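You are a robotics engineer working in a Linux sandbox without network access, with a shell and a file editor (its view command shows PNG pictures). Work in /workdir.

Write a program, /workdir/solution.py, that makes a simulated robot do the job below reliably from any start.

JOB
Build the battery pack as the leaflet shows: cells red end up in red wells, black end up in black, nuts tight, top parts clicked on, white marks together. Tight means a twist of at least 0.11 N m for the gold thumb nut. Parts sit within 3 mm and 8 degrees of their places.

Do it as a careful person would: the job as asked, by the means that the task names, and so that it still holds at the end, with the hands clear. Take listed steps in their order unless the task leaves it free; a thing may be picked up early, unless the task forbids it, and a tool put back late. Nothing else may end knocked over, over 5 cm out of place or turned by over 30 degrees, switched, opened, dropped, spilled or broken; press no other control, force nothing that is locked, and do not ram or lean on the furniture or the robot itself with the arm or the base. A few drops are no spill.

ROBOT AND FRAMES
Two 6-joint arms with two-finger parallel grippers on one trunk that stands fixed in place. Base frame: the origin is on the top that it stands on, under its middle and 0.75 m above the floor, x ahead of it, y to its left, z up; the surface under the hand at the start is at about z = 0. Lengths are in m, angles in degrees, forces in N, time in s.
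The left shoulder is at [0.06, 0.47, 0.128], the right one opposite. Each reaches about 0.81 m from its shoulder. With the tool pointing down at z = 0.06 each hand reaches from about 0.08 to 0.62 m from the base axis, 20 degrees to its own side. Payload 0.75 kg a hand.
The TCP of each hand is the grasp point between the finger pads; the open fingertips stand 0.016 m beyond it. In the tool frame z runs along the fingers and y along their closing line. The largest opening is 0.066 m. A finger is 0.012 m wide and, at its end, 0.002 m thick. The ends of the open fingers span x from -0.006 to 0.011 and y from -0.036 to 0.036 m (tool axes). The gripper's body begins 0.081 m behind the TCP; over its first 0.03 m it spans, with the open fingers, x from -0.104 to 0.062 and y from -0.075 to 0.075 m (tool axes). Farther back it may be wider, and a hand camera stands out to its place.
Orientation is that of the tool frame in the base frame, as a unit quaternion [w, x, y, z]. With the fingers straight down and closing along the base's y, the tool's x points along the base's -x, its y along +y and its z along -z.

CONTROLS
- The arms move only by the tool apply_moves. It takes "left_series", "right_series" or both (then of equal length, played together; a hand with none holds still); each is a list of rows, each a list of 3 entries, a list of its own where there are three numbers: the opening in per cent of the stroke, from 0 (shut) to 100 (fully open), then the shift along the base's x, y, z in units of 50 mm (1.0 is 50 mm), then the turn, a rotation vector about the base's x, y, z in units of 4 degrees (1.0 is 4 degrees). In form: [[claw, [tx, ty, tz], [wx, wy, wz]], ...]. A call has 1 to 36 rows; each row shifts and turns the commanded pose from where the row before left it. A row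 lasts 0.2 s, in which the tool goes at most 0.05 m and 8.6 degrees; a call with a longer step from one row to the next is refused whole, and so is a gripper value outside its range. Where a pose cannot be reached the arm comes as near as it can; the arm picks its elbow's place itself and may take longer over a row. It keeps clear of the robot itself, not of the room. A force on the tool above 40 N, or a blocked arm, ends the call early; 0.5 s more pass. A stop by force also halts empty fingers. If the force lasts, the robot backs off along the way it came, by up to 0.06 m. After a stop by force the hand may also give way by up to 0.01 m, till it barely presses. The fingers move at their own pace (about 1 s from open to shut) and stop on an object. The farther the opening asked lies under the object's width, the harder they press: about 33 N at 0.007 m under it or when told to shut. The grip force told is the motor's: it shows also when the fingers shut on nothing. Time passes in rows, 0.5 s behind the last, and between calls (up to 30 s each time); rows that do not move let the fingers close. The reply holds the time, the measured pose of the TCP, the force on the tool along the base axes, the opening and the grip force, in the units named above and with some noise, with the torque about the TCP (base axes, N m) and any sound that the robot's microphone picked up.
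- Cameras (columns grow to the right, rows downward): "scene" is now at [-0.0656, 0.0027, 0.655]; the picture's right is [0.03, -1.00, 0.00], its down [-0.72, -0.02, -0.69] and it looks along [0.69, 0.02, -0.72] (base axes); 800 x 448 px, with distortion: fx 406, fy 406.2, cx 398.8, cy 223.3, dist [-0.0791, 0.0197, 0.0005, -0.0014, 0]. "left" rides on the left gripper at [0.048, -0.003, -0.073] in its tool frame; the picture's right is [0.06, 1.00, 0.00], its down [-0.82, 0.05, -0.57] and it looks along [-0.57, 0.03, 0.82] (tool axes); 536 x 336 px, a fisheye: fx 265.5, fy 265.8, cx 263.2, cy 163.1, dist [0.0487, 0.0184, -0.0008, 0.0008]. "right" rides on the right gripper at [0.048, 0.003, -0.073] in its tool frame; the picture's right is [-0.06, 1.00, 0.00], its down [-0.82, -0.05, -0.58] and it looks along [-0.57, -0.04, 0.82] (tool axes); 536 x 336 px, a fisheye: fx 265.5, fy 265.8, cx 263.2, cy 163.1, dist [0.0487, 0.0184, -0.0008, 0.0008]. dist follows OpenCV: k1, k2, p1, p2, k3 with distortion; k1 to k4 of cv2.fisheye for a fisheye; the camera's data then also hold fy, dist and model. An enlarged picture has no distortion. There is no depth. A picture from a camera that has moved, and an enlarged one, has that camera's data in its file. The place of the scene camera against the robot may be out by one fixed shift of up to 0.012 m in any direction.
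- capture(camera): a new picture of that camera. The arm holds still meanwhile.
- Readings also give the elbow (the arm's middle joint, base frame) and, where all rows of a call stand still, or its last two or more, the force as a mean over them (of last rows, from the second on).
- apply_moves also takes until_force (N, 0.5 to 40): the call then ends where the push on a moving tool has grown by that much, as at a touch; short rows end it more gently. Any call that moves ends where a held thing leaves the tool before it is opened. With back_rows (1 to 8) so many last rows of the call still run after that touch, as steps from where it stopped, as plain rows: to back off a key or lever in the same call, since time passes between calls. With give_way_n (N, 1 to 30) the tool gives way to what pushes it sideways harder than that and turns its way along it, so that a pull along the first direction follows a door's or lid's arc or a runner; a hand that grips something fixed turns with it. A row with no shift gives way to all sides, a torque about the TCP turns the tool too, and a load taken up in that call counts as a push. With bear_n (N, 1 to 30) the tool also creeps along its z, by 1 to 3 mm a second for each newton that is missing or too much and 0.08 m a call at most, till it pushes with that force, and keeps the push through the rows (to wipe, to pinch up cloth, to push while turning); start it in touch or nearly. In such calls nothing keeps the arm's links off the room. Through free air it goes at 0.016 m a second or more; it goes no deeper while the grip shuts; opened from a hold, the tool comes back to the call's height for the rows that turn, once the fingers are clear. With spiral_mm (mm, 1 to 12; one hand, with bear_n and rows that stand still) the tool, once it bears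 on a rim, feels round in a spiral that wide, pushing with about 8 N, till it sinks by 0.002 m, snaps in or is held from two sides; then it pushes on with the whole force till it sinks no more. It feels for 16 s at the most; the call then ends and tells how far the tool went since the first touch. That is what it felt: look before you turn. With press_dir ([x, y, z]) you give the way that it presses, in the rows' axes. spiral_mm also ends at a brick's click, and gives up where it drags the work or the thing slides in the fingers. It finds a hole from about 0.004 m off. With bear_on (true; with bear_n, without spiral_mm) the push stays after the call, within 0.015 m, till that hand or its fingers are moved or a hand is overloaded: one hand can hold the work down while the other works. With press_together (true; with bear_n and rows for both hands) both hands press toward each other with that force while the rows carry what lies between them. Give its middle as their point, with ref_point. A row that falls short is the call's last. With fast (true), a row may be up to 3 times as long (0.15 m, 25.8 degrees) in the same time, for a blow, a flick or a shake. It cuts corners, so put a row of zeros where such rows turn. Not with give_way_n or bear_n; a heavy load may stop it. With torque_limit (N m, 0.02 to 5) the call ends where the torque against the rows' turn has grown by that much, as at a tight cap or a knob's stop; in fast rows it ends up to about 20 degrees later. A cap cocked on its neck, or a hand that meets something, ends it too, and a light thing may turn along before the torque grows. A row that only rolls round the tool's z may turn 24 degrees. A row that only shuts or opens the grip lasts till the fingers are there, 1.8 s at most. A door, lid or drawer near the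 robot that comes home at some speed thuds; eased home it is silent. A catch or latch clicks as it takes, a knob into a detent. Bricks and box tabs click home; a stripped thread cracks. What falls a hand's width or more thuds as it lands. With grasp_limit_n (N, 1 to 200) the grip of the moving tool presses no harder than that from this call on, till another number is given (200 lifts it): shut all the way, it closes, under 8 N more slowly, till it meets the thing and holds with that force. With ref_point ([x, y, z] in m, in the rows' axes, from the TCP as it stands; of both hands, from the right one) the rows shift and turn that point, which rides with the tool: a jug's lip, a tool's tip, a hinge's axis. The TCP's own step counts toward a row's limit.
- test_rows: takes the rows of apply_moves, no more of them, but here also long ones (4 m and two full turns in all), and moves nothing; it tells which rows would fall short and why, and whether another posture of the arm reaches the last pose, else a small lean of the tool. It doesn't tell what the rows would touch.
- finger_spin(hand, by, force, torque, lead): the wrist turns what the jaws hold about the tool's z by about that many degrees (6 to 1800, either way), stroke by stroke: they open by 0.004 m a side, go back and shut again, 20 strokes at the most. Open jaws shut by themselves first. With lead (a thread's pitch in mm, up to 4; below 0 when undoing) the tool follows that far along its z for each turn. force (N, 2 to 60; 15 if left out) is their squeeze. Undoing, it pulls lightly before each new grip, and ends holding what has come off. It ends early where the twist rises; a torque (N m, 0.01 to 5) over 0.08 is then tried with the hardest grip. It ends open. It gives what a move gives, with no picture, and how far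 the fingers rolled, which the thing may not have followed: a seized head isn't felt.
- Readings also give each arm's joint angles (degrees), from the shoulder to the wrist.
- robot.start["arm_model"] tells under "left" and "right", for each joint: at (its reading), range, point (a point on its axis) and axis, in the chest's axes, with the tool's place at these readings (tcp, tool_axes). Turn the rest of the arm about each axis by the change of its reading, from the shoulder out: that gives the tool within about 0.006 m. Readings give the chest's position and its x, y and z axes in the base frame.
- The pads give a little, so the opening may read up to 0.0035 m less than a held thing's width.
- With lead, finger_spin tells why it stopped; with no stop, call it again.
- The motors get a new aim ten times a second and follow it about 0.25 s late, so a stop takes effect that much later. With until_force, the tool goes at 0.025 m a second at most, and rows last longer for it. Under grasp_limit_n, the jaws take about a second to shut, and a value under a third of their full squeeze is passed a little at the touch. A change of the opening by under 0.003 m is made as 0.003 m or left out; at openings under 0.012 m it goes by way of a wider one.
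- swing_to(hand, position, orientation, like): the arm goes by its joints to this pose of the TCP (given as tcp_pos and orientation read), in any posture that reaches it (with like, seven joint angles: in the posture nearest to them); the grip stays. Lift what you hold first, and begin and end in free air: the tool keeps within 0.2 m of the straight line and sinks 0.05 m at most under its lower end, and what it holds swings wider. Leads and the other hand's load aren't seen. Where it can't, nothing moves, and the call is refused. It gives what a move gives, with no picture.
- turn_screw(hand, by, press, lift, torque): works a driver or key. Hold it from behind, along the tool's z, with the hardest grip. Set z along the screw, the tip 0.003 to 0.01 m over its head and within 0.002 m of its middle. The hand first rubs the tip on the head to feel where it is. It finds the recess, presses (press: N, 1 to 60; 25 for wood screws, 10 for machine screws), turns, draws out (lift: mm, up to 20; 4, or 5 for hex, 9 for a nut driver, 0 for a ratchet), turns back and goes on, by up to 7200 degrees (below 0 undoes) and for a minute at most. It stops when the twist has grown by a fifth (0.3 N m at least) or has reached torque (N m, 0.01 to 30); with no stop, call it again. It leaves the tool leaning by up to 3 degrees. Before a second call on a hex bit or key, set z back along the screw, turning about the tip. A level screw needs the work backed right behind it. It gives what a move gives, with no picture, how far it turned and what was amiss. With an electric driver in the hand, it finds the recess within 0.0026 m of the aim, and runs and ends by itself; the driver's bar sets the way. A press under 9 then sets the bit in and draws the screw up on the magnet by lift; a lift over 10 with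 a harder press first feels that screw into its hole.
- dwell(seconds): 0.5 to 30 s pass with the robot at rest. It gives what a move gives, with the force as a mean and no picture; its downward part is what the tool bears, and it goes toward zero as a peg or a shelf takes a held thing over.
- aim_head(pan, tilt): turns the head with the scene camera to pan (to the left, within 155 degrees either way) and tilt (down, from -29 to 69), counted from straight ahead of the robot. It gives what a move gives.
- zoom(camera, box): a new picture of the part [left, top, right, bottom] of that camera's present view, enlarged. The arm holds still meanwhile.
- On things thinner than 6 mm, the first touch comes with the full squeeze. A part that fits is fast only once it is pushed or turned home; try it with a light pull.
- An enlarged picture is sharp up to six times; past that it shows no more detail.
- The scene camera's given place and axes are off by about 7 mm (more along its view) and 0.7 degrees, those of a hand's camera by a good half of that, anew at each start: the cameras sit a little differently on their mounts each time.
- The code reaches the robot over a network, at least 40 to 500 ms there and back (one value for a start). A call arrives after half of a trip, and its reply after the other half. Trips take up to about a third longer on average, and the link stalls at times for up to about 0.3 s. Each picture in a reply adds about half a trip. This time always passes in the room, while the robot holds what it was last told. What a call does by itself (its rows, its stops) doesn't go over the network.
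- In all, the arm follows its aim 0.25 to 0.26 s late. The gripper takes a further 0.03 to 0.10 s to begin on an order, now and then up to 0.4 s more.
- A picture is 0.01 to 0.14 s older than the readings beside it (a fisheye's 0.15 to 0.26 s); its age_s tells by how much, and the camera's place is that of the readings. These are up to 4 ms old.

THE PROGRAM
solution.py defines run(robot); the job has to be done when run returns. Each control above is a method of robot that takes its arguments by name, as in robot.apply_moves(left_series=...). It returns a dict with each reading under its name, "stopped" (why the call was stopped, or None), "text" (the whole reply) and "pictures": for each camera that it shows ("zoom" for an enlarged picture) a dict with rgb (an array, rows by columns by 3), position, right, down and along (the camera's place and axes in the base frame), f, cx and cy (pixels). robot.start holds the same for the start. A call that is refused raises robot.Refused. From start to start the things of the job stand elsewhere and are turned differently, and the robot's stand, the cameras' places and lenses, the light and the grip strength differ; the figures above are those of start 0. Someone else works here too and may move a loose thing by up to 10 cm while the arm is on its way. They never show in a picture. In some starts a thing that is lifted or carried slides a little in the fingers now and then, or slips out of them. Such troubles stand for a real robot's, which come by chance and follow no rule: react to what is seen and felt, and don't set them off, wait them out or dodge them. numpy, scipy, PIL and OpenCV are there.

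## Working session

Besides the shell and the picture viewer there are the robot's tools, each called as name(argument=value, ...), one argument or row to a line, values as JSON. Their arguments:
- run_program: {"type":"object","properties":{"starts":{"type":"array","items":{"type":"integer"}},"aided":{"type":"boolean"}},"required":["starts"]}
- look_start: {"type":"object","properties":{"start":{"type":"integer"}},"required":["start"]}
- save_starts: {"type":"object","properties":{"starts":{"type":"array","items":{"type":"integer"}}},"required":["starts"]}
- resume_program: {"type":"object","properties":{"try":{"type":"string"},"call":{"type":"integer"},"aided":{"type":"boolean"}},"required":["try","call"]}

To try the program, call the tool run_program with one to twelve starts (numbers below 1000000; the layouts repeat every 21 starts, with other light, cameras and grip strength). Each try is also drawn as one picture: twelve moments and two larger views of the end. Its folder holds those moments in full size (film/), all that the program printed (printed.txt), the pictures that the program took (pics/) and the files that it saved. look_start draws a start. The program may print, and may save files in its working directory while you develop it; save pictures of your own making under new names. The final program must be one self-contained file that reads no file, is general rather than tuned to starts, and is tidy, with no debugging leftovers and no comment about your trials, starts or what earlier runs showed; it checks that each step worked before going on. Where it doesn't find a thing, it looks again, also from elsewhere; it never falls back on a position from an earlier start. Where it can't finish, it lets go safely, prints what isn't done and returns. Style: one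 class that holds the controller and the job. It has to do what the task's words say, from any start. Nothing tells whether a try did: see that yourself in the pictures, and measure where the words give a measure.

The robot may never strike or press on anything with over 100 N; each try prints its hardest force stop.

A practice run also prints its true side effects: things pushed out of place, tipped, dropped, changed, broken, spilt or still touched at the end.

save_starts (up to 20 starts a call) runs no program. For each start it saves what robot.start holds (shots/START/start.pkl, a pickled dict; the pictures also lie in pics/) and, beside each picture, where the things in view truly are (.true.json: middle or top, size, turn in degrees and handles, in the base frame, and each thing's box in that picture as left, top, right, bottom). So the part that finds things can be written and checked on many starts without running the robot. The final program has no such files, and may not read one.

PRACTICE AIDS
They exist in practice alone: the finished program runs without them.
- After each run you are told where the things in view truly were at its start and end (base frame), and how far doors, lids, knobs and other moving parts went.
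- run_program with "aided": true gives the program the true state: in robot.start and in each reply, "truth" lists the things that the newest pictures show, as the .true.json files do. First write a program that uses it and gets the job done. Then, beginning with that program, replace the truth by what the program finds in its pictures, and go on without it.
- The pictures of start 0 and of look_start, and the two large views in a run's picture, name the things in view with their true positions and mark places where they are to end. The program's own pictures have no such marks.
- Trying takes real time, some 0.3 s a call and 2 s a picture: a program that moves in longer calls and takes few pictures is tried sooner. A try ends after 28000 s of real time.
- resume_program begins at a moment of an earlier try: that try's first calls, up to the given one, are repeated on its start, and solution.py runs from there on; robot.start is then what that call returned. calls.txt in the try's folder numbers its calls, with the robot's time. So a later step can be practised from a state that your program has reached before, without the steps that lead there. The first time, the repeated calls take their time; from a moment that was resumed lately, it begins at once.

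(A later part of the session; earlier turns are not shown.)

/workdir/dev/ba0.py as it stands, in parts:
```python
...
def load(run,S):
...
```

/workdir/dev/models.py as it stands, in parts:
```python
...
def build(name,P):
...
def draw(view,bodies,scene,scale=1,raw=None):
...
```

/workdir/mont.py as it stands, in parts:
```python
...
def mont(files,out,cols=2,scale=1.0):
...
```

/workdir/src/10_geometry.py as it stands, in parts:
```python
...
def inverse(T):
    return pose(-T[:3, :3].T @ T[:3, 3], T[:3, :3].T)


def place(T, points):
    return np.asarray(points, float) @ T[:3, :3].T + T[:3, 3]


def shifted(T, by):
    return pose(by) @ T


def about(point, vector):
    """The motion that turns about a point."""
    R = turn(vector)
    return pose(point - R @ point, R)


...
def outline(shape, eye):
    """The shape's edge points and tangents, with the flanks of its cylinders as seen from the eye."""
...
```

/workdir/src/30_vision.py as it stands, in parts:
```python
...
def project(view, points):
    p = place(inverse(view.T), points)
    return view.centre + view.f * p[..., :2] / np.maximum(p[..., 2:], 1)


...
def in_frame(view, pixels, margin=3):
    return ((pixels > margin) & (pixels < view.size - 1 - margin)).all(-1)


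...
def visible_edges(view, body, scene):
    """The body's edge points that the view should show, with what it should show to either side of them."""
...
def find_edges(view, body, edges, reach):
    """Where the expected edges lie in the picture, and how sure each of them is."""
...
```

```bash
cd /workdir; cat dev/models.py dev/ba0.py dev/ba1.py dev/kin0.py dev/base0.py
```

```text
exec(open('/workdir/src/10_geometry.py').read()); exec(open('/workdir/src/30_vision.py').read())
np.set_printoptions(precision=2,suppress=True,linewidth=170)
P=dict(hx=44,hy=94,hz=8,wx=16.5,wy=38,wo=13.4,wi=10.3,wz=22,py=78,p1=8,p1z=52,p2=5.5,p2z=93,p3=2.5,p3z=106,bx=35,by=73,bhx=7.5,bhy=9,bz=15,lx=38.5,lhx=4.5,lhy=35,dr=6,
 cr=9.1,cb=9,ct=53,cd=4.5,
 so=13,si=10.4,spo=10.5,spi=6,sw=4,sz=10,sbw=2,sbz=8,
 tx=138,ty=415,tz=5,tw=4,r1x=85,r2x=25,r1y=-170,rdy=55,ro=13,ri=10.3,rz=12,sx=-75,sy=-250,sry=54,srx=34,srw=4,srz=12,cx=-80,cy=250,cry=54,crx=34,fx=0,fy=250,fhx=4.5,fhy=18,fz=9,
 lr=12.5,lz=11,lbw=8,lbz=8,lhw=5,lhl=17,
 vx=28,vy=92,vz=4,vh=3.5,vsx=13,vsy=40,vsr=6,vsz=15,vfx=-10,vfy=17,vfhx=4.5,vfhy=18,vfz=13,vmx=-2,vmy=-28,vmhx=12.5,vmhy=21,vmw=2,vmz=9,vwx=18,vwy=-27,vwhx=2,vwhy=6,
 nr=11,nz=5,nh=7,nb=2.7,kr=9,kz=16,
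 mx=12.5,my=20,mz0=8,mz1=10,mbx=10,mby=18,mcx=-3,mcy=12,mch=4,mcw=4.5,mwx=10,mwhx=2,mwhy=7,
 uw=14,ut=4,uz0=9,uz1=28,ulx=8.5,ulw=4,ult=0.6,uhw=15,uht=5)
import json,os
if os.path.exists('/workdir/dev/P.json'): P.update(json.load(open('/workdir/dev/P.json')))
def build(name,P):
    p=Record(**P); W=[(sx*p.wx,k*p.wy,RED if (sx>0)==(k==0) else BLACK) for sx in (-1,1) for k in (-1,0,1)]
    if name=='holder': return solid(box(GREY,0,0,(0,p.hz),p.hx,p.hy),*[tube(c,x,y,(p.hz,p.wz),p.wo,p.wi) for x,y,c in W],*[tube(WHITE,x,y,(p.hz,p.hz+.2),p.dr) for x,y,c in W],
        *[t for s in (-1,1) for t in (tube(BLACK,0,s*p.py,(p.hz,p.p1z),p.p1),tube(BLACK,0,s*p.py,(p.p1z,p.p2z),p.p2),tube(STEEL,0,s*p.py,(p.p2z,p.p3z),p.p3))],
        box(YELLOW,p.bx,p.by,(p.hz,p.bz),p.bhx,p.bhy),box(WHITE,p.lx,0,(p.hz,p.hz+.2),p.lhx,p.lhy))
    if name=='cell': return solid(tube(BLACK,0,0,(0,p.cb),p.cr),tube(TEAL,0,0,(p.cb,p.ct),p.cr),tube(RED,0,0,(p.ct,65),p.cr),tube(STEEL,0,0,(65,65.2),p.cd))
    if name=='spacer': return solid(*[tube(WHITE,x,y,(0,p.sz),p.so,p.si) for x,y,c in W],*[tube(WHITE,0,s*p.py,(0,p.sz),p.spo,p.spi) for s in (-1,1)],box(WHITE,0,0,(0,p.sz),p.sw,p.py-p.spi-1),
        *[box(WHITE,a*p.wx,b*p.wy/2,(p.sz-p.sbz,p.sz),p.sbw,p.wy/2-p.si-.5) for a in (-1,1) for b in (-1,1)])
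    if name=='tray': return solid(box(GREY,0,0,(-5,0),p.tx,p.ty),*[box(GREY,s*(p.tx-p.tw/2),0,(0,p.tz),p.tw/2,p.ty) for s in (-1,1)],*[box(GREY,0,s*(p.ty-p.tw/2),(0,p.tz),p.tx,p.tw/2) for s in (-1,1)],
        *[tube(GREY,x,p.r1y-k*p.rdy,(0,p.rz),p.ro,p.ri) for x in (p.r1x,p.r2x) for k in range(3)],*[box(GREY,p.sx,p.sy+s*p.sry,(0,p.srz),p.srx,p.srw) for s in (-1,1)],*[box(GREY,p.cx,p.cy+s*p.cry,(0,p.srz),p.crx,p.srw) for s in (-1,1)],box(GREY,p.fx,p.fy,(0,p.fz),p.fhx,p.fhy))
    if name=='link': return solid(*[tube(ORANGE,s*p.wx,0,(0,p.lz),p.lr) for s in (-1,1)],box(ORANGE,0,0,(p.lbz,p.lz),p.wx,p.lbw),box(ORANGE,0,0,(p.lz,22),p.lhl,p.lhw))
    if name=='cover': return solid(box(BLUE,0,0,(0,p.vz),p.vx,p.vy),*[tube(BLACK,0,s*p.py,(p.vz,p.vz+.05),p.vh) for s in (-1,1)],tube(YELLOW,p.vsx,p.vsy,(p.vz,p.vsz),p.vsr),box(GREEN,p.vfx,p.vfy,(p.vz,p.vfz),p.vfhx,p.vfhy),
        *[box(BLACK,p.vmx+s*(p.vmhx-p.vmw/2),p.vmy,(p.vz,p.vmz),p.vmw/2,p.vmhy) for s in (-1,1)],*[box(BLACK,p.vmx,p.vmy+s*(p.vmhy-p.vmw/2),(p.vz,p.vmz),p.vmhx,p.vmw/2) for s in (-1,1)],box(WHITE,p.vwx,p.vwy,(p.vz,p.vz+.2),p.vwhx,p.vwhy))
    if name=='nut': return solid(tube(YELLOW,0,0,(0,p.nz),p.nh),tube(YELLOW,0,0,(p.nz,14),p.nr,p.nb))
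    if name=='cap': return solid(tube(YELLOW,0,0,(0,p.kz),p.kr))
    if name=='module': return solid(box(BLACK,0,0,(0,p.mz0),p.mbx,p.mby),box(RED,0,0,(p.mz0,p.mz1),p.mx,p.my),*[box(BLACK,p.mcx,k*p.mcy,(p.mz1,12),p.mcw,p.mch) for k in (-1,0,1)],box(WHITE,p.mwx,0,(p.mz1,p.mz1+.2),p.mwhx,p.mwhy))
    if name=='fuse': return solid(box(GREEN,0,0,(p.uz0,p.uz1),p.ut,p.uw),box(GREEN,0,0,(p.uz1,31),p.uht,p.uhw),*[box(WHITE,0,s*p.ulx,(0,p.uz0),p.ult,p.ulw) for s in (-1,1)])
    if name=='mat': return solid(box(MAT,0,0,(-10,0),320,700))
NAMES=['holder','cell','spacer','tray','link','cover','nut','cap','module','fuse','mat']
def draw(view,bodies,scene,scale=1,raw=None):
    im=np.clip(view.rgb[:,:,::-1],0,255).astype(np.uint8).copy()
    im=cv2.resize(im,None,fx=scale,fy=scale,interpolation=cv2.INTER_CUBIC)
    for b in bodies:
        e=visible_edges(view,b,scene)
        if not len(e.index): continue
        px,sure=find_edges(view,b,e,3); p0=project(view,place(b.T,e.local))
        for a,c,s in zip(p0,px,sure):
            ok=s>0.15 and norm(a-c)<1.6
            cv2.circle(im,tuple((((a+.5)*scale-.5)*8).astype(int)),9,(0,255,0) if ok else (255,0,255),-1,cv2.LINE_AA,3)
    return im
def cam_pose(c): 
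    R=np.c_[c['right'],c['down'],c['along']]; u,_,vt=np.linalg.svd(R)
    return pose(np.array(c['position'])*1000,u@vt)
from models import *
import pickle,glob,sys,time
sys.path.append('..'); from mont import mont
KIND={'pack cell':('cell',32.5,0),'cell spacer frame':('spacer',5,-90),'cell link':('link',11,-90),'pack cover':('cover',7.5,-90),'gold thumb nut':('nut',7,0),'balance module':('module',6,-90),'green plug-in fuse':('fuse',15.5,-90),'yellow dust cap':('cap',8,0)}
def truth_bodies(T,S):
    B=[]
    for t in T:
        if t['name'] not in KIND: continue
        n,h,y=KIND[t['name']]; R=turn((t['yaw']+y)*Z)
        if n=='fuse' and t['tilt']>45: R=R@turn(-t['tilt']*Y)
        B.append(Record(name=n,shape=S[n],T=pose(np.array(t['centre'])*1000-R@(h*Z),R),tilt=t['tilt']))
    sp=[b for b in B if b.name=='spacer'][0]; o=np.array([sp.T[0,3]+75,30,5])
    return [Record(name='holder',shape=S['holder'],T=pose(o)),Record(name='tray',shape=S['tray'],T=pose(o)),Record(name='mat',shape=S['mat'],T=pose([o[0]-140,0,0]))]+B
def load(run,S):
    L=pickle.load(open(run+'/log.pkl','rb')); fs=sorted(glob.glob(run+'/pics/*zoom.png')); Z_=[];st=None
    for d in L:
        if 'left_tcp_pos' in d: st=d
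        if 'zoom' in d['pictures']: Z_.append((d,st))
    V=[]
    for f,(d,st) in zip(fs,Z_):
        c=dict(d['pictures']['zoom']); c['rgb']=cv2.imread(f)[:,:,::-1]
        v=make_view(c,cam_pose(c)); v.T0=v.T.copy(); v.tag=d['tag']; v.st=st; v.file=f; v.cam='scene' if v.size[0]>600 else min(('left','right'),key=lambda h:norm(np.array(st[h+'_tcp_pos'])-c['position'])); V.append(v)
    T=[d['truth'] for d in L if 'scene' in d['pictures']][0]
    return V,truth_bodies(T,S)
if __name__=='__main__':
    S={n:build(n,P) for n in NAMES}
    V,B=load('../runs/007_start3',S)
    sv=[v for v in V if v.cam=='scene']
    s,q=best_shift(sv[0],[B[0]],B,80); print(s,q); M=swing_view(sv[0],B[0].T[:3,3],s)
    for v in sv: v.T=M@v.T
    t=time.time();f=freedom(sv,B[0].T[:3,3],10,1)
    print(np.array(fit([(v,b) for v in sv for b in B if b.name in('cell','cover','spacer')],B,[f],(12,12,7,4)))[:,0],f.step,time.time()-t)
    mont([draw(sv[i],B,B) for i in (0,3,4,6,7,9)],'../v/a.png',2)
from ba0 import *
FING=lambda o:solid(*[hull(BLACK,[(x,s*(o/2+y),z) for x,y,z in [(-7,-1,18),(8,-1,18),(-7,3,18),(8,3,18),(-24,0,-58),(32,0,-58),(-24,26,-58),(32,26,-58)]]) for s in (-1,1)])
from base0 import q2R
def tcp(st,h): return pose(np.array(st[h+'_tcp_pos'])*1000,q2R(st[h+'_orientation']))
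def init(run,S):
    V,B=load(run,S)
    sv=[v for v in V if v.cam=='scene']
    s,q=best_shift(sv[0],[B[0]],B,80); M=swing_view(sv[0],B[0].T[:3,3],s)
    for v in sv: v.T=M@v.T
    fit([(v,b) for v in sv for b in B if b.name in('cell','cover','spacer')],B,[freedom(sv,B[0].T[:3,3],10,1)],(12,12,7,4))
    for b in B:
        if b.name in('fuse','module'):
            c=place(b.T,b.shape.middle); T0=b.T; res=[]
            for a in ((0,90,180,270) if b.name=='fuse' else (0,180)):
                b.T=about(c,a*Z)@T0
                q=fit([(v,b) for v in sv],B,[freedom([b],c,(2,2,.1),(.1,.1,5))]); q=np.array(q); res.append(((q[:,0]@q[:,1])/q[:,1].sum(),a,b.T))
            b.T=max(res,key=lambda r:r[0])[2]; print(b.name,[(round(r[0],2),r[1]) for r in res])
    keep=sv
    for v in V:
        if v.cam=='scene': v.fing=[];continue
        fg=Record(name='f',shape=FING(66),T=tcp(v.st,v.cam)); v.fing=[fg]
        use=[b for b in B if b.name not in('mat',)]
        c=at_height(v,[268,300],10)
        near=[b for b in use if b.name!='tray' and norm(b.T[:3,3]-c)<130]
        for it in range(2):
            s,q=best_shift(v,near,B+[fg],150 if it==0 else 40); M=swing_view(v,c,s); v.T=M@v.T; fg.T=M@fg.T
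        f=freedom([v,fg],fg.T[:3,3],8,3)
        q=np.array(fit([(v,b) for b in use],B+[fg],[f],(20,20,14,12,7,4,3))); v.q=q[:,0]@q[:,1]/q[:,1].sum()
        D=v.T@inverse(v.T0); p=tcp(v.st,v.cam)[:3,3]
        print(v.file[-12:-9],v.cam,v.tag[:8],'q %.2f'%v.q,'dp',place(D,p)-p,'rot',turn_vector(D[:3,:3]),'tool',tcp(v.st,v.cam)[:3,:3].T@turn_vector(D[:3,:3]))
        if v.q>0.3: keep.append(v)
    return keep,B
if __name__=='__main__':
    S={n:build(n,P) for n in NAMES}
    out=[]
    for r in (3,15,36,24):
        V,B=init(f'../runs/007_start{r}',S); out.append((V,B))
    pickle.dump(out,open('/tmp/ba.pkl','wb'))
import numpy as np
from scipy.spatial.transform import Rotation as Rot
L1=np.hypot(0.3,0.05955);A1=np.arctan2(0.05955,0.3);L2=0.3;L3=0.2
SH={'left':np.array([0.06,0.47,0.128]),'right':np.array([0.06,-0.47,0.128])}
def rz(a):c,s=np.cos(a),np.sin(a);return np.array([[c,-s,0],[s,c,0],[0,0,1]])
def ry(a):c,s=np.cos(a),np.sin(a);return np.array([[c,0,s],[0,1,0],[-s,0,c]])
def fk(h,q):
    R=rz(q[0]);p=SH[h];P=[p];Ax=[R[:,2]]
    R=R@ry(q[1]);P.append(p);Ax.append(R[:,1]);p=p+R@[0.05955,0,0.3]
    R=R@ry(q[2]);P.append(p);Ax.append(R[:,1]);p=p+R[:,2]*L2
    R=R@rz(q[3]);P.append(p);Ax.append(R[:,2])
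    R=R@ry(q[4]);P.append(p);Ax.append(R[:,1])
    R=R@rz(q[5]);P.append(p);Ax.append(R[:,2]);p=p+R[:,2]*L3
    Ax=np.array(Ax);J=np.vstack([np.cross(Ax,p-np.array(P)).T,Ax.T])
    return p,R,J
def ik(h,p,R,near=None):
    w=p-L3*R[:,2]-SH[h];d=np.linalg.norm(w)
    if d>=L1+L2: return None
    a=np.arctan2(w[1],w[0]);e=np.arccos((d*d-L1*L1-L2*L2)/(2*L1*L2))
    s=np.arctan2(np.hypot(w[0],w[1]),w[2])-np.arctan2(L2*np.sin(e),L1+L2*np.cos(e))-A1
    e+=A1
    M=(rz(a)@ry(s+e)).T@R
    q=np.array([a,s,e,np.arctan2(M[1,2],M[0,2]),np.arccos(np.clip(M[2,2],-1,1)),np.arctan2(M[2,1],-M[2,0])])
    return q
def qread(h,j):
    j=np.radians([j[0],j[1],j[3],j[4],j[5],j[6]])
    return j*([-1,1,1,-1,1,-1] if h=='left' else 1)
import numpy as np, cv2, pickle, time
from scipy.spatial.transform import Rotation as Rot
np.set_printoptions(precision=4,suppress=True,linewidth=160)
def q2R(q): return Rot.from_quat([q[1],q[2],q[3],q[0]]).as_matrix()
DOWN=np.diag([-1.,1,-1])
def Rx(a): return Rot.from_euler('x',a,degrees=True).as_matrix()
def Ry(a): return Rot.from_euler('y',a,degrees=True).as_matrix()
def Rz(a): return Rot.from_euler('z',a,degrees=True).as_matrix()
def rv(R): return Rot.from_matrix(R).as_rotvec(degrees=True)
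def ori(az,tilt,roll=0): return Rz(az)@Ry(-tilt)@DOWN@Rz(roll)
class X:
    def __init__(s,robot):
        s.r=robot; s.st=robot.start; s.log=[]
        s.cmd={h:[np.array(s.st[h+'_tcp_pos']),q2R(s.st[h+'_orientation'])] for h in ('left','right')}
        s.g={'left':100,'right':100}
    def keep(s,r,tag=''):
        if 'left_tcp_pos' in r: s.st=r
        d={k:v for k,v in r.items() if k!='pictures'}
        d['pictures']={c:{k:v for k,v in p.items() if k!='rgb'} for c,p in r.get('pictures',{}).items()}
        d['tag']=tag; d['cmd']={h:[a.copy() for a in v] for h,v in s.cmd.items()}
        s.log.append(d); return r
    def pose(s,h): return np.array(s.st[h+'_tcp_pos']),q2R(s.st[h+'_orientation'])
    def go(s,h,p=None,R=None,g=None,step=0.04,hold=0,tag='',**kw):
        p0,R0=s.cmd[h]
        p=p0 if p is None else np.array(p,float); R=R0 if R is None else R
        if g is not None: s.g[h]=g
        d=p-p0; w=rv(R@R0.T)
        n=int(max(1,np.ceil(np.linalg.norm(d)/step),np.ceil(np.linalg.norm(w)/8)))
        rows=[[s.g[h],list(d/n/0.05),list(w/n/4)]]*n+[[s.g[h],[0,0,0],[0,0,0]]]*hold
        s.cmd[h]=[p,R]
        for i in range(0,len(rows),36):
            r=s.keep(s.r.apply_moves(**{h+'_series':rows[i:i+36]},**kw),tag)
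            if r['stopped']: print('STOP',r['stopped'])
        for l in r['text'].split('\n'):
            if 'reach' in l or 'sound' in l: print(l)
        return r
    def show(s,h,tag=''):
        p,R=s.pose(h)
        print(tag,'t',s.st['t'],'p',p*1000,'err',(p-s.cmd[h][0])*1000,rv(R@s.cmd[h][1].T).round(2),'F',s.st[h+'_wrist_force'],s.st[h+'_moment'],'q',s.st[h+'_joint angles'],'o',s.st[h+'_opening'],s.st[h+'_gripper_force'])
    def zoom(s,cam,box,tag=''): return s.keep(s.r.zoom(camera=cam,box=[int(b) for b in box]),tag)
    def cap(s,cam,tag=''): 
        r=s.keep(s.r.capture(camera=cam),tag); 
        if cam=='scene': s.sc=r['pictures']['scene']
        return r
    def zat(s,p,w=140,tag=''):
        c=s.sc; d=np.array(p)-c['position']; x,y,z=d@c['right'],d@c['down'],d@c['along']
        x/=z;y/=z;r2=x*x+y*y;k=1+c['dist'][0]*r2+c['dist'][1]*r2*r2
        u,v=c['cx']+c['f']*x*k,c['cy']+c['f']*y*k; h=w*448/800
        u=np.clip(u,w/2,800-w/2);v=np.clip(v,h/2,448-h/2)
        return s.zoom('scene',[u-w/2,v-h/2,u+w/2,v+h/2],tag)
    def save(s): pickle.dump(s.log,open('log.pkl','wb'))
```

View /workdir/start0/pics/000_scene.png

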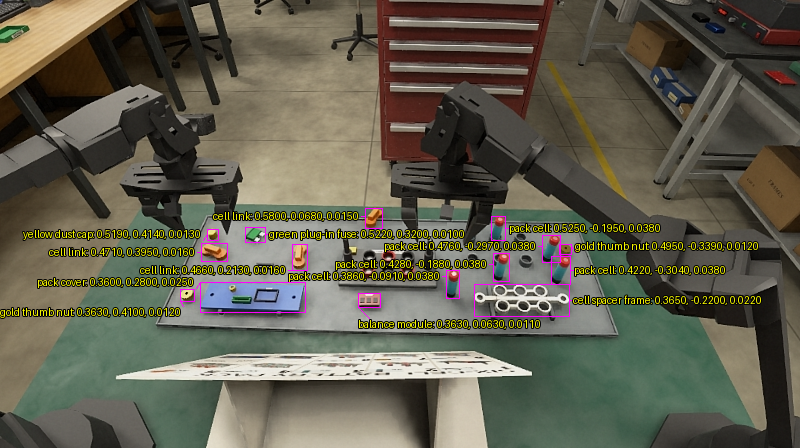

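```bash
cd /workdir; cat dev/e3.py; ls runs/007_start3 runs/007_start3/pics; ls /tmp/ba.pkl; cat mont.py; ls runs/00[2-6]*/pics | head -150 | tr '\n' ' '
```

```text
def run(robot):
    x=X(robot); t0=time.time()
    x.go('right',[0.3,-0.6,0.25],DOWN)
    x.go('left',[0.35,0.6,0.25],DOWN)
    x.keep(robot.aim_head(pan=0,tilt=48)); x.cap('scene')
    T={}
    for t in robot.start['truth']['things'] if isinstance(robot.start['truth'],dict) else robot.start['truth']:
        T.setdefault(t['name'],[]).append(np.array(t['centre']))
    sp=T['cell spacer frame'][0]; hold=sp+[0.075,0.25,0.02]
    for p in ([0,0.05,0.02],[0,-0.05,0.02],[0,0.25,0],[-0.075,-0.25,0],[0.06,-0.22,0],[0.05,0.35,0],[-0.08,0.25,0]): x.zat(hold+p,140,tag='sc')
    for y in (0.3,0,-0.3): x.zat(hold+[0,y,-0.03],260,tag='wide')
    def look(h,tg,az,tilt,d,w=240,tag=''):
        R=ori(az,tilt); ray=R@np.array([-np.sin(0.42),0,np.cos(0.42)])
        p=tg-ray*d-R@[0.048,0,-0.073]
        if ik(h,p,R) is None: print('no',tag); return
        x.go(h,x.cmd[h][0]*[1,1,0]+[0,0,max(x.cmd[h][0][2],0.17)])
        x.go(h,p*[1,1,0]+[0,0,max(p[2],0.17)],R)
        x.go(h,p,R,hold=3)
        x.zoom(h,[263-w/2,0,263+w/2,w],tag)
    for az,tilt,d in ((-45,30,0.24),(-45,0,0.26),(-90,30,0.24),(-10,25,0.24)): look('left',hold,az,tilt,d,260,'holder')
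    look('left',hold+[0,0.08,0.06],-45,30,0.15,200,'post')
    cv=T['pack cover'][0]
    for az,tilt,d in ((-90,0,0.2),(0,-10,0.2),(60,0,0.2)): look('left',cv,az,tilt,d,280,'cover')
    for n in ('cell link','green plug-in fuse','yellow dust cap','gold thumb nut','balance module'):
        p=max(T[n],key=lambda p:p[1])
        for az,tilt in ((-60,35),(30,35),(-10,-10)):
            if p[1]<0.2 and az>0: az=-100
            look('left',p,az,tilt,0.17 if tilt>0 else 0.14,160,n)
    x.go('left',x.cmd['left'][0]*[1,1,0]+[0,0,0.2]); x.go('left',[0.35,0.6,0.25],DOWN)
    for az,tilt,d in ((0,-10,0.22),(60,10,0.22),(100,15,0.22)): look('right',sp,az,tilt,d,280,'spacer')
    look('right',sp+[0.16,0.05,0.02],30,20,0.2,240,'cells')
    for az,tilt,d in ((50,35,0.26),(90,40,0.26)): look('right',hold,az,tilt,d,260,'holder')
    x.save(); print('real',t0,time.time()-t0)
runs/007_start3:
calls.txt
film
film.png
log.pkl
pics
printed.txt
solution.py

runs/007_start3/pics:
000_left.json
000_left.png
000_right.json
000_right.png
000_scene.json
000_scene.png
005_scene.json
005_scene.png
006_zoom.json
006_zoom.png
007_zoom.json
007_zoom.png
008_zoom.json
008_zoom.png
009_zoom.json
009_zoom.png
010_zoom.json
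010_zoom.png
011_zoom.json
011_zoom.png
012_zoom.json
012_zoom.png
013_zoom.json
013_zoom.png
014_zoom.json
014_zoom.png
015_zoom.json
015_zoom.png
021_zoom.json
021_zoom.png
025_zoom.json
025_zoom.png
031_zoom.json
031_zoom.png
036_zoom.json
036_zoom.png
041_zoom.json
041_zoom.png
046_zoom.json
046_zoom.png
051_zoom.json
051_zoom.png
056_zoom.json
056_zoom.png
061_zoom.json
061_zoom.png
066_zoom.json
066_zoom.png
071_zoom.json
071_zoom.png
076_zoom.json
076_zoom.png
081_zoom.json
081_zoom.png
086_zoom.json
086_zoom.png
091_zoom.json
091_zoom.png
096_zoom.json
096_zoom.png
101_zoom.json
101_zoom.png
106_zoom.json
106_zoom.png
111_zoom.json
111_zoom.png
116_zoom.json
116_zoom.png
120_zoom.json
120_zoom.png
125_zoom.json
125_zoom.png
130_zoom.json
130_zoom.png
137_zoom.json
137_zoom.png
142_zoom.json
142_zoom.png
146_zoom.json
146_zoom.png
151_zoom.json
151_zoom.png
155_zoom.json
155_zoom.png
160_zoom.json
160_zoom.png
/tmp/ba.pkl
import sys,cv2,numpy as np
def mont(files,out,cols=2,scale=1.0):
    ims=[cv2.imread(f) if isinstance(f,str) else f for f in files]
    ims=[cv2.resize(i,None,fx=scale,fy=scale,interpolation=cv2.INTER_AREA if scale<1 else cv2.INTER_CUBIC) if scale!=1 else i.copy() for i in ims]
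    for f,i in zip(files,ims):
        if isinstance(f,str): cv2.putText(i,f.split('/')[-1][:-4],(3,14),0,0.5,(0,255,255),1)
    h=max(i.shape[0] for i in ims);w=max(i.shape[1] for i in ims)
    rows=(len(ims)+cols-1)//cols
    M=np.zeros((rows*h,cols*w,3),np.uint8)
    for k,i in enumerate(ims): M[k//cols*h:k//cols*h+i.shape[0],k%cols*w:k%cols*w+i.shape[1]]=i
    cv2.imwrite(out,M); print(M.shape)
if __name__=='__main__':
    mont(sys.argv[4:],sys.argv[1],int(sys.argv[2]),float(sys.argv[3]))
runs/002_start1/pics: 000_left.json 000_left.png 000_right.json 000_right.png 000_scene.json 000_scene.png  runs/003_start0/pics: 000_left.json 000_left.png 000_right.json 000_right.png 000_scene.json 000_scene.png 005_scene.json 005_scene.png 006_zoom.json 006_zoom.png 007_zoom.json 007_zoom.png 008_zoom.json 008_zoom.png 009_zoom.json 009_zoom.png 013_left.json 013_left.png 014_zoom.json 014_zoom.png 016_left.json 016_left.png 017_zoom.json 017_zoom.png  runs/004_start0/pics: 000_left.json 000_left.png 000_right.json 000_right.png 000_scene.json 000_scene.png 006_left.json 006_left.png 007_zoom.json 007_zoom.png 008_zoom.json 008_zoom.png 011_left.json 011_left.png 012_zoom.json 012_zoom.png 013_zoom.json 013_zoom.png 015_left.json 015_left.png 016_zoom.json 016_zoom.png 017_zoom.json 017_zoom.png 019_left.json 019_left.png 020_zoom.json 020_zoom.png 021_zoom.json 021_zoom.png 023_left.json 023_left.png 024_zoom.json 024_zoom.png 025_zoom.json 025_zoom.png 028_left.json 028_left.png 029_zoom.json 029_zoom.png 030_zoom.json 030_zoom.png 032_left.json 032_left.png 033_zoom.json 033_zoom.png 034_zoom.json 034_zoom.png 036_left.json 036_left.png 037_zoom.json 037_zoom.png 038_zoom.json 038_zoom.png  runs/005_start0/pics: 000_left.json 000_left.png 000_right.json 000_right.png 000_scene.json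 000_scene.png 003_scene.json 003_scene.png 055_zoom.json 055_zoom.png 058_zoom.json 058_zoom.png 060_zoom.json 060_zoom.png 062_zoom.json 062_zoom.png 064_zoom.json 064_zoom.png 067_zoom.json 067_zoom.png 069_zoom.json 069_zoom.png 072_zoom.json 072_zoom.png 074_zoom.json 074_zoom.png 077_zoom.json 077_zoom.png 079_zoom.json 079_zoom.png  runs/006_start0/pics: 000_left.json 000_left.png 000_right.json 000_right.png 000_scene.json 000_scene.png  runs/006_start1/pics: 000_left.json 000_left.png 000_right.json 000_right.png 000_scene.json 000_scene.png 
```

```bash
cd /workdir; p=runs/007_start3/pics; python3 mont.py v/a.png 3 1 $p/021_zoom.png $p/025_zoom.png $p/041_zoom.png $p/046_zoom.png $p/051_zoom.png $p/142_zoom.png; python3 mont.py v/b.png 5 0.62 $p/0{61,66,71,76,81,86,91,96}_zoom.png $p/{101,106,111,116,120,125,130}_zoom.png
```

```text
(1072, 1608, 3)
(996, 1660, 3)
```

View /workdir/v/a.png

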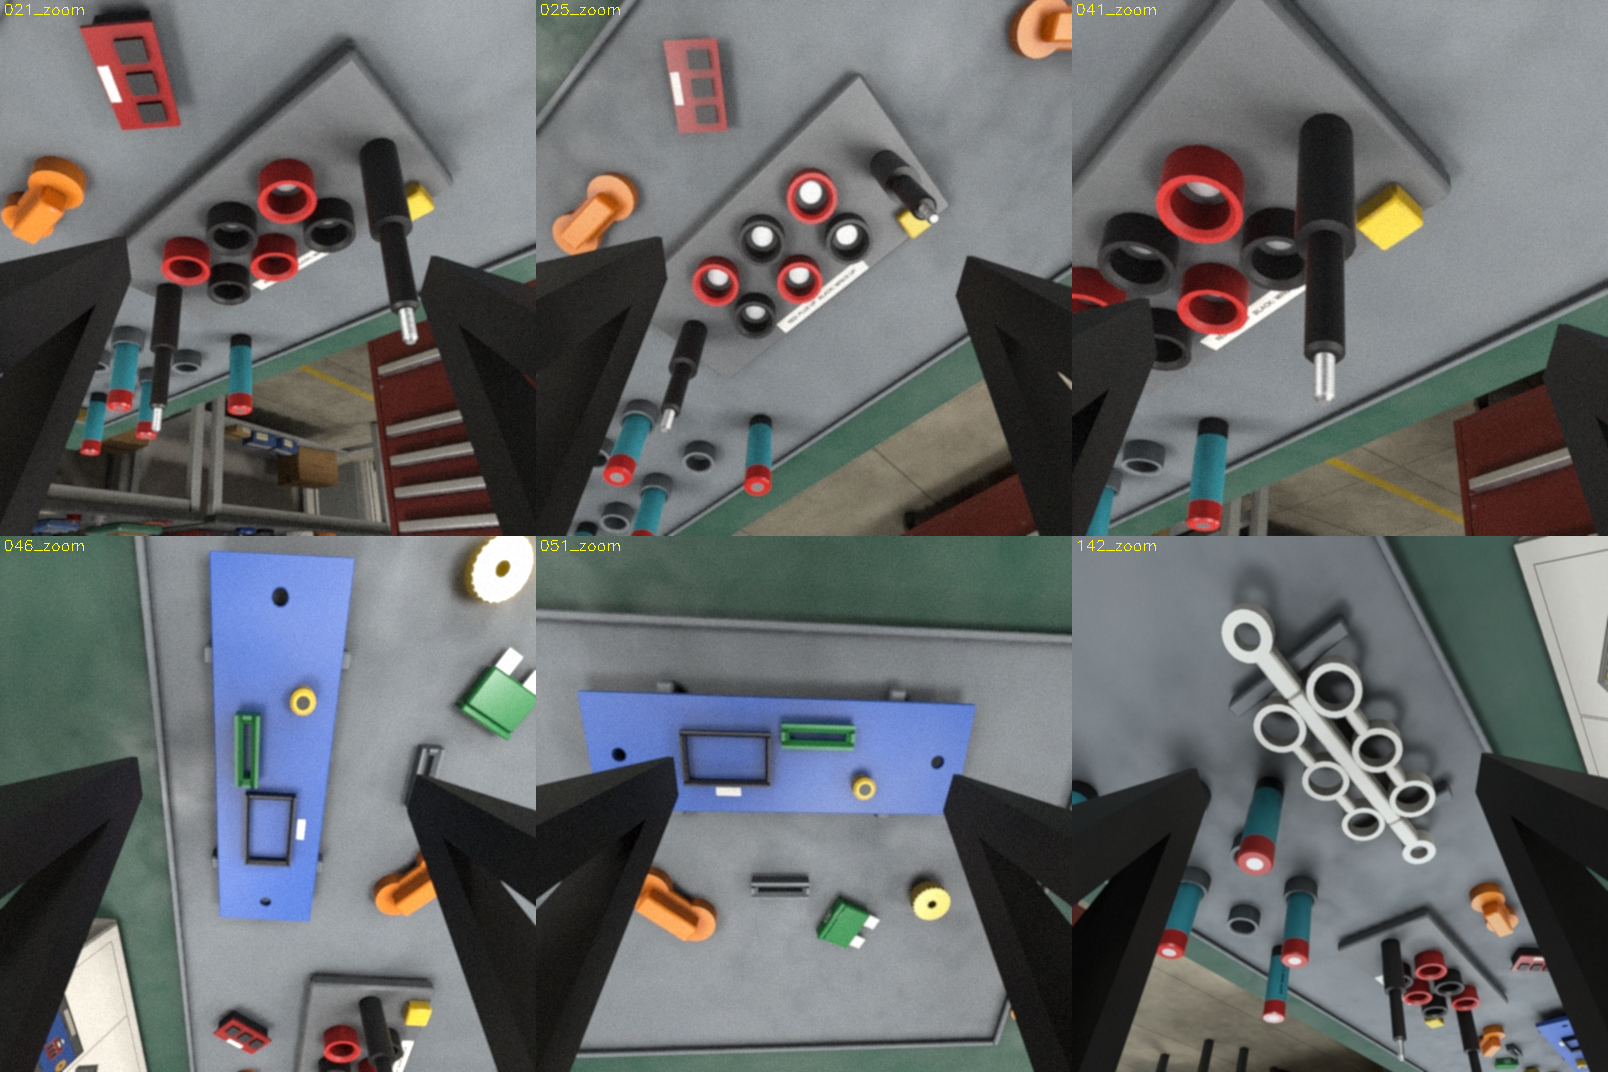

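View /workdir/v/b.png

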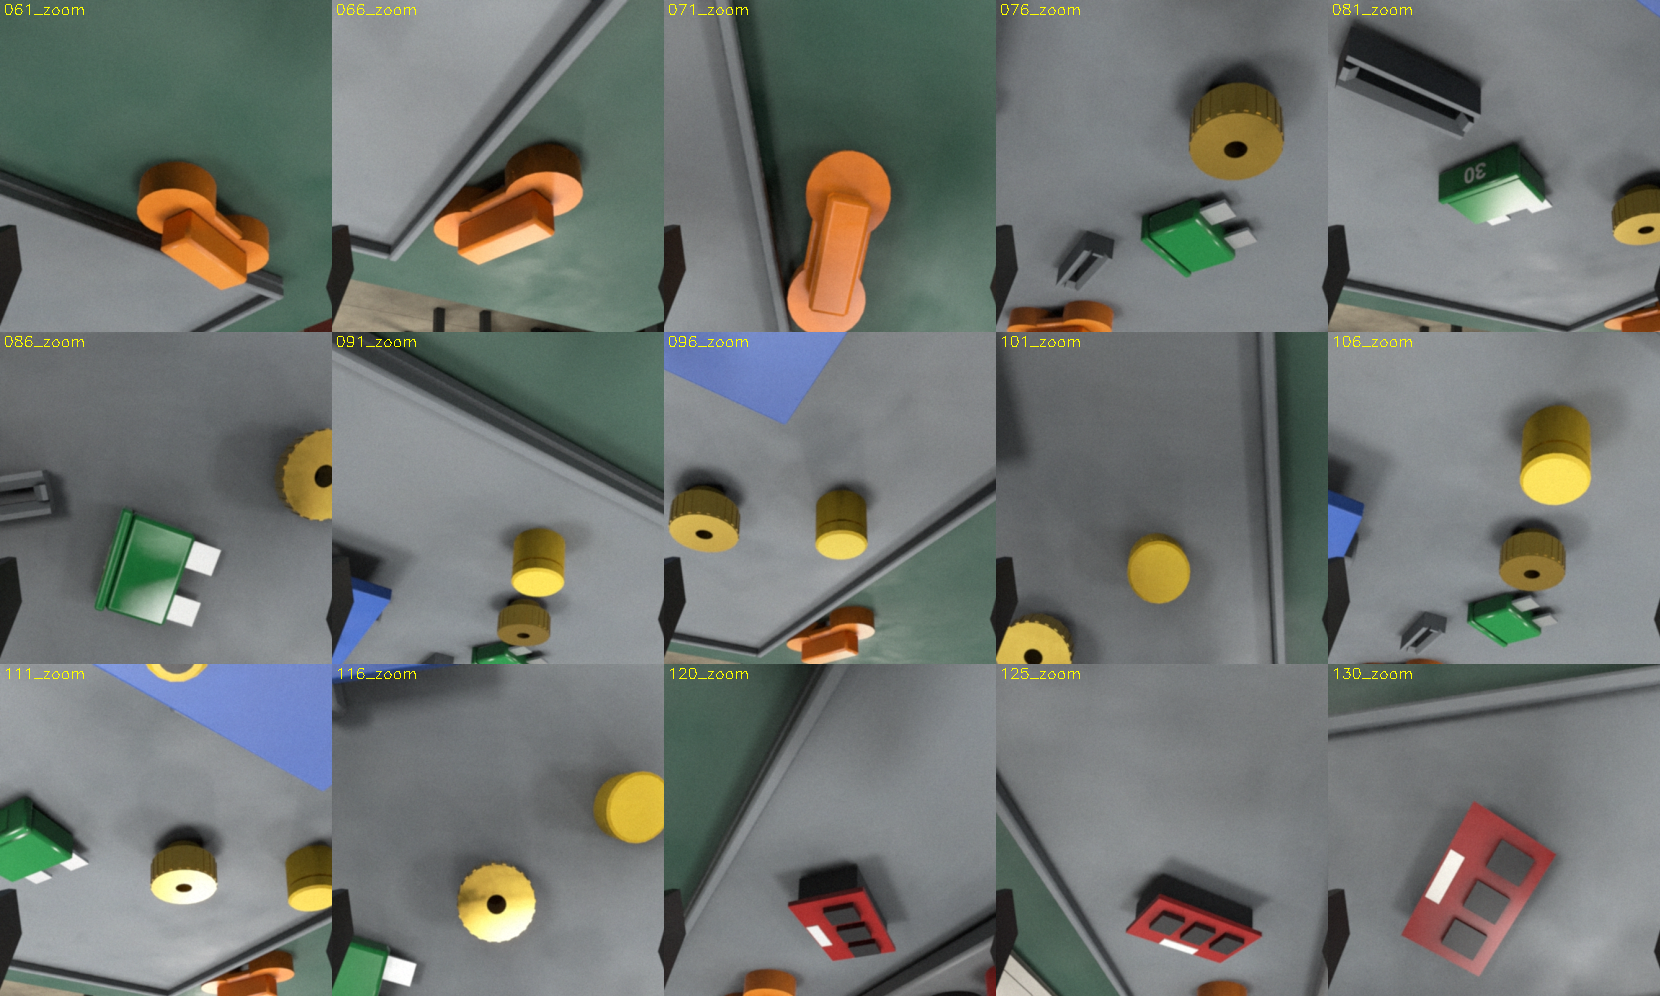

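```bash
cd /workdir/dev; cat > ba2.py <<'EOF'
from ba1 import *
import scipy.sparse as sp, scipy.sparse.linalg as spl
D=pickle.load(open(sys.argv[1] if len(sys.argv)>1 else '/tmp/ba.pkl','rb'))
keys=list(P); P0=dict(P)
def skewJ(points,pivot,pull): return np.c_[pull,np.radians(np.cross(points-pivot,pull))]
for it,reach in enumerate((10,8,6,5,4,3,3)):
    S={n:build(n,P) for n in NAMES}
    dS={}
    for n in NAMES:
        for k in keys:
            Q=dict(P);Q[k]+=1e-4; s=build(n,Q)
            if len(s.points)==len(S[n].points) and np.abs(s.points-S[n].points).max()>1e-6: dS.setdefault(n,{})[k]=s
    N=len(keys); prior=[3.0]*N; cur=[P[k]-P0[k] for k in keys]; blocks=[]
    for V,B in D:
        for b in B:
            b.shape=S[b.name]
            if not hasattr(b,'step'): b.step=np.zeros(6)
            b.i=N;N+=6; t=getattr(b,'tilt',0)
            if b.name in('tray','mat'): pr=[.01]*6
            elif b.name=='holder': pr=[.01]*6
            elif b.name=='fuse': pr=[2,2,2,3,3,3]
            elif t>1: pr=[1,1,1,10,10,2]
            else: pr=[.4,.4,.05,.05,.05,1]
            prior+=pr; cur+=list(b.step)
        sc=None
        for v in V:
            if not hasattr(v,'step'): v.step=np.zeros(6)
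            if v.cam=='scene' and sc is not None: v.i=sc.i; continue
            if v.cam=='scene': sc=v
            v.i=N;N+=6; prior+=[10,10,10,3,3,3]; cur+=list(v.step)
    rows=[];E=[];Wt=[];cnt={}
    for V,B in D:
        for v in V:
            scene=B+v.fing
            for b in B:
                if b.name=='mat': continue
                if b.name!='tray' and not in_frame(v,project(v,b.T[:3,3]),-200): continue
                e=visible_edges(v,b,scene)
                if not len(e.index): continue
                px,sure=find_edges(v,b,e,reach); pts=place(b.T,e.local)
                err=((px-project(v,pts))*e.across).sum(1)
                seen=place(inverse(v.T),pts); pull=np.c_[e.across,-(e.across*seen[:,:2]).sum(1)/seen[:,2]]; pull=(pull*v.f/seen[:,2:])@v.T[:3,:3].T
                eye=place(inverse(b.T),v.T[:3,3])
                cols=[b.i+np.arange(6),v.i+np.arange(6)]; J=[skewJ(pts,b.T[:3,3],pull),-skewJ(pts,v.T[:3,3],pull)]
                for k,s in dS.get(b.name,{}).items():
                    o=outline(s,eye)[0]
                    d=(o[e.index]-e.local)/1e-4@b.T[:3,:3].T
                    cols.append([keys.index(k)]);J.append((d*pull).sum(1)[:,None])
                rows.append((np.concatenate(cols),np.hstack(J),err,sure)); c=cnt.setdefault(b.name,[0,0]); c[0]+=((sure>.15)&(abs(err)<1.6)).sum(); c[1]+=len(err)
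    x=np.zeros(N); prior=np.array(prior); cur=np.array(cur)
    for tol in (.6*reach,.4*reach,.25*reach,.25*reach):
        H=np.diag(prior**-2.); g=-cur/prior**2
        for c,J,err,sure in rows:
            r=err-J@x[c]; w=sure/(1+(r/tol)**2)**2*.5
            H[np.ix_(c,c)]+=J.T@(w[:,None]*J); g[c]+=J.T@(w*err)
        x=np.linalg.solve(H,g)
    sd=np.sqrt(np.diag(np.linalg.inv(H)))
    for i,k in enumerate(keys): P[k]+=x[i]
    for V,B in D:
        for b in B+V:
            s=x[b.i:b.i+6]; M=shifted(about(b.T[:3,3],s[3:]),s[:3]); b.T=M@b.T; b.step=b.step+s
            for f in getattr(b,'fing',[]): f.T=M@f.T
    print(it,{k:round(a/b,2) for k,(a,b) in cnt.items()},flush=True)
print(' '.join(f'{k}={P[k]:.2f}({P0[k]:g}±{sd[i]:.2f})' for i,k in enumerate(keys)))
json.dump({k:float(v) for k,v in P.items()},open('P_new.json','w'))
S={n:build(n,P) for n in NAMES}
for V,B in D:
    for b in B: b.shape=S[b.name]
pickle.dump(D,open('/tmp/ba2.pkl','wb'))
EOF
time python3 ba2.py
```

```text
0 {'holder': np.float64(0.43), 'tray': np.float64(0.41), 'cell': np.float64(0.78), 'link': np.float64(0.58), 'cover': np.float64(0.43), 'module': np.float64(0.53), 'spacer': np.float64(0.52), 'nut': np.float64(0.63), 'fuse': np.float64(0.5), 'cap': np.float64(0.7)}
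1 {'holder': np.float64(0.71), 'tray': np.float64(0.76), 'cell': np.float64(0.85), 'link': np.float64(0.76), 'cover': np.float64(0.67), 'module': np.float64(0.67), 'spacer': np.float64(0.62), 'nut': np.float64(0.71), 'fuse': np.float64(0.55), 'cap': np.float64(0.95)}
2 {'holder': np.float64(0.76), 'tray': np.float64(0.8), 'cell': np.float64(0.86), 'link': np.float64(0.79), 'cover': np.float64(0.69), 'module': np.float64(0.83), 'spacer': np.float64(0.66), 'nut': np.float64(0.71), 'fuse': np.float64(0.6), 'cap': np.float64(0.95)}
3 {'holder': np.float64(0.78), 'tray': np.float64(0.81), 'cell': np.float64(0.86), 'link': np.float64(0.8), 'cover': np.float64(0.69), 'module': np.float64(0.82), 'spacer': np.float64(0.67), 'nut': np.float64(0.72), 'fuse': np.float64(0.61), 'cap': np.float64(0.95)}
4 {'holder': np.float64(0.79), 'tray': np.float64(0.82), 'cell': np.float64(0.86), 'link': np.float64(0.8), 'cover': np.float64(0.69), 'module': np.float64(0.81), 'spacer': np.float64(0.69), 'nut': np.float64(0.72), 'fuse': np.float64(0.61), 'cap': np.float64(0.96)}
5 {'holder': np.float64(0.79), 'tray': np.float64(0.83), 'cell': np.float64(0.86), 'link': np.float64(0.8), 'cover': np.float64(0.7), 'module': np.float64(0.82), 'spacer': np.float64(0.7), 'nut': np.float64(0.72), 'fuse': np.float64(0.61), 'cap': np.float64(0.95)}
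6 {'holder': np.float64(0.77), 'tray': np.float64(0.82), 'cell': np.float64(0.86), 'link': np.float64(0.79), 'cover': np.float64(0.69), 'module': np.float64(0.81), 'spacer': np.float64(0.7), 'nut': np.float64(0.72), 'fuse': np.float64(0.6), 'cap': np.float64(0.95)}
hx=46.38(44±0.04) hy=96.31(94±0.05) hz=12.19(8±0.04) wx=16.49(16.5±0.01) wy=38.03(38±0.02) wo=13.45(13.4±0.01) wi=9.19(10.3±0.03) wz=25.90(22±0.04) py=78.08(78±0.02) p1=8.33(8±0.01) p1z=55.99(52±0.05) p2=5.03(5.5±0.02) p2z=92.72(93±0.06) p3=1.47(2.5±0.04) p3z=107.04(106±0.08) bx=34.27(35±0.07) by=75.22(73±0.07) bhx=7.67(7.5±0.06) bhy=8.96(9±0.06) bz=20.10(15±0.09) lx=38.03(38.5±0.04) lhx=4.63(4.5±0.03) lhy=35.11(35±0.11) dr=5.94(6±0.04) cr=8.94(9.1±0.01) cb=11.18(9±0.06) ct=52.61(53±0.04) cd=4.22(4.5±0.02) so=12.83(13±0.02) si=9.59(10.4±0.02) spo=10.51(10.5±0.03) spi=5.62(6±0.04) sw=4.01(4±0.04) sz=10.15(10±0.06) sbw=2.59(2±0.06) sbz=1.69(8±0.15) tx=140.02(138±0.05) ty=420.21(415±0.09) tz=4.33(5±0.03) tw=3.75(4±0.03) r1x=85.02(85±0.06) r2x=24.98(25±0.05) r1y=-170.14(-170±0.05) rdy=55.03(55±0.03) ro=12.88(13±0.02) ri=10.73(10.3±0.03) rz=14.01(12±0.05) sx=-74.96(-75±0.11) sy=-249.53(-250±0.06) sry=54.63(54±0.06) srx=34.59(34±0.11) srw=3.57(4±0.06) srz=10.44(12±0.13) cx=-80.12(-80±0.10) cy=250.04(250±0.12) cry=55.15(54±0.11) crx=32.49(34±0.08) fx=-0.17(0±0.07) fy=250.13(250±0.07) fhx=5.50(4.5±0.05) fhy=17.03(18±0.05) fz=8.45(9±0.07) lr=12.42(12.5±0.02) lz=10.09(11±0.03) lbw=9.12(8±0.05) lbz=8.65(8±0.18) lhw=5.90(5±0.03) lhl=16.07(17±0.06) vx=27.72(28±0.02) vy=91.93(92±0.04) vz=4.45(4±0.06) vh=3.30(3.5±0.05) vsx=12.06(13±0.07) vsy=40.11(40±0.07) vsr=5.42(6±0.04) vsz=13.30(15±0.15) vfx=-7.83(-10±0.14) vfy=16.61(17±0.25) vfhx=1.87(4.5±0.07) vfhy=17.45(18±0.25) vfz=10.19(13±0.26) vmx=-0.05(-2±0.05) vmy=-27.00(-28±0.06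) vmhx=12.74(12.5±0.05) vmhy=20.77(21±0.06) vmw=2.37(2±0.06) vmz=9.55(9±0.12) vwx=17.12(18±0.11) vwy=-26.81(-27±0.12) vwhx=2.27(2±0.11) vwhy=6.07(6±0.12) nr=11.03(11±0.02) nz=5.03(5±0.06) nh=6.31(7±0.11) nb=2.73(2.7±0.03) kr=8.76(9±0.01) kz=15.25(16±0.04) mx=12.56(12.5±0.03) my=20.06(20±0.04) mz0=10.28(8±0.07) mz1=12.14(10±0.06) mbx=9.79(10±0.07) mby=18.19(18±0.09) mcx=-2.58(-3±1.09) mcy=11.48(12±1.70) mch=4.28(4±1.60) mcw=5.53(4.5±1.00) mwx=9.87(10±0.06) mwhx=2.06(2±0.05) mwhy=6.98(7±0.08) uw=14.02(14±0.07) ut=3.78(4±0.06) uz0=9.77(9±0.08) uz1=27.86(28±0.07) ulx=8.53(8.5±0.03) ulw=4.12(4±0.03) ult=-0.06(0.6±0.07) uhw=14.62(15±0.07) uht=4.94(5±0.06)
real	1m11.273s
user	1m12.370s
sys	0m1.710s
```

```bash
cd /workdir/dev; cat > ov.py <<'EOF'
from ba1 import *
D=pickle.load(open('/tmp/ba2.pkl','rb'))
V,B=D[int(sys.argv[1])]; sc=float(sys.argv[2]); cols=int(sys.argv[3])
ims=[]
for n in sys.argv[4:]:
    v=[v for v in V if n+'_zoom' in v.file][0]
    ims.append(draw(v,[b for b in B if b.name!='mat'],B+v.fing,sc))
mont(ims,'../v/a.png',cols)
EOF
python3 ov.py 0 1.5 2 021 041 046 142
```

```text
(1608, 1608, 3)
```

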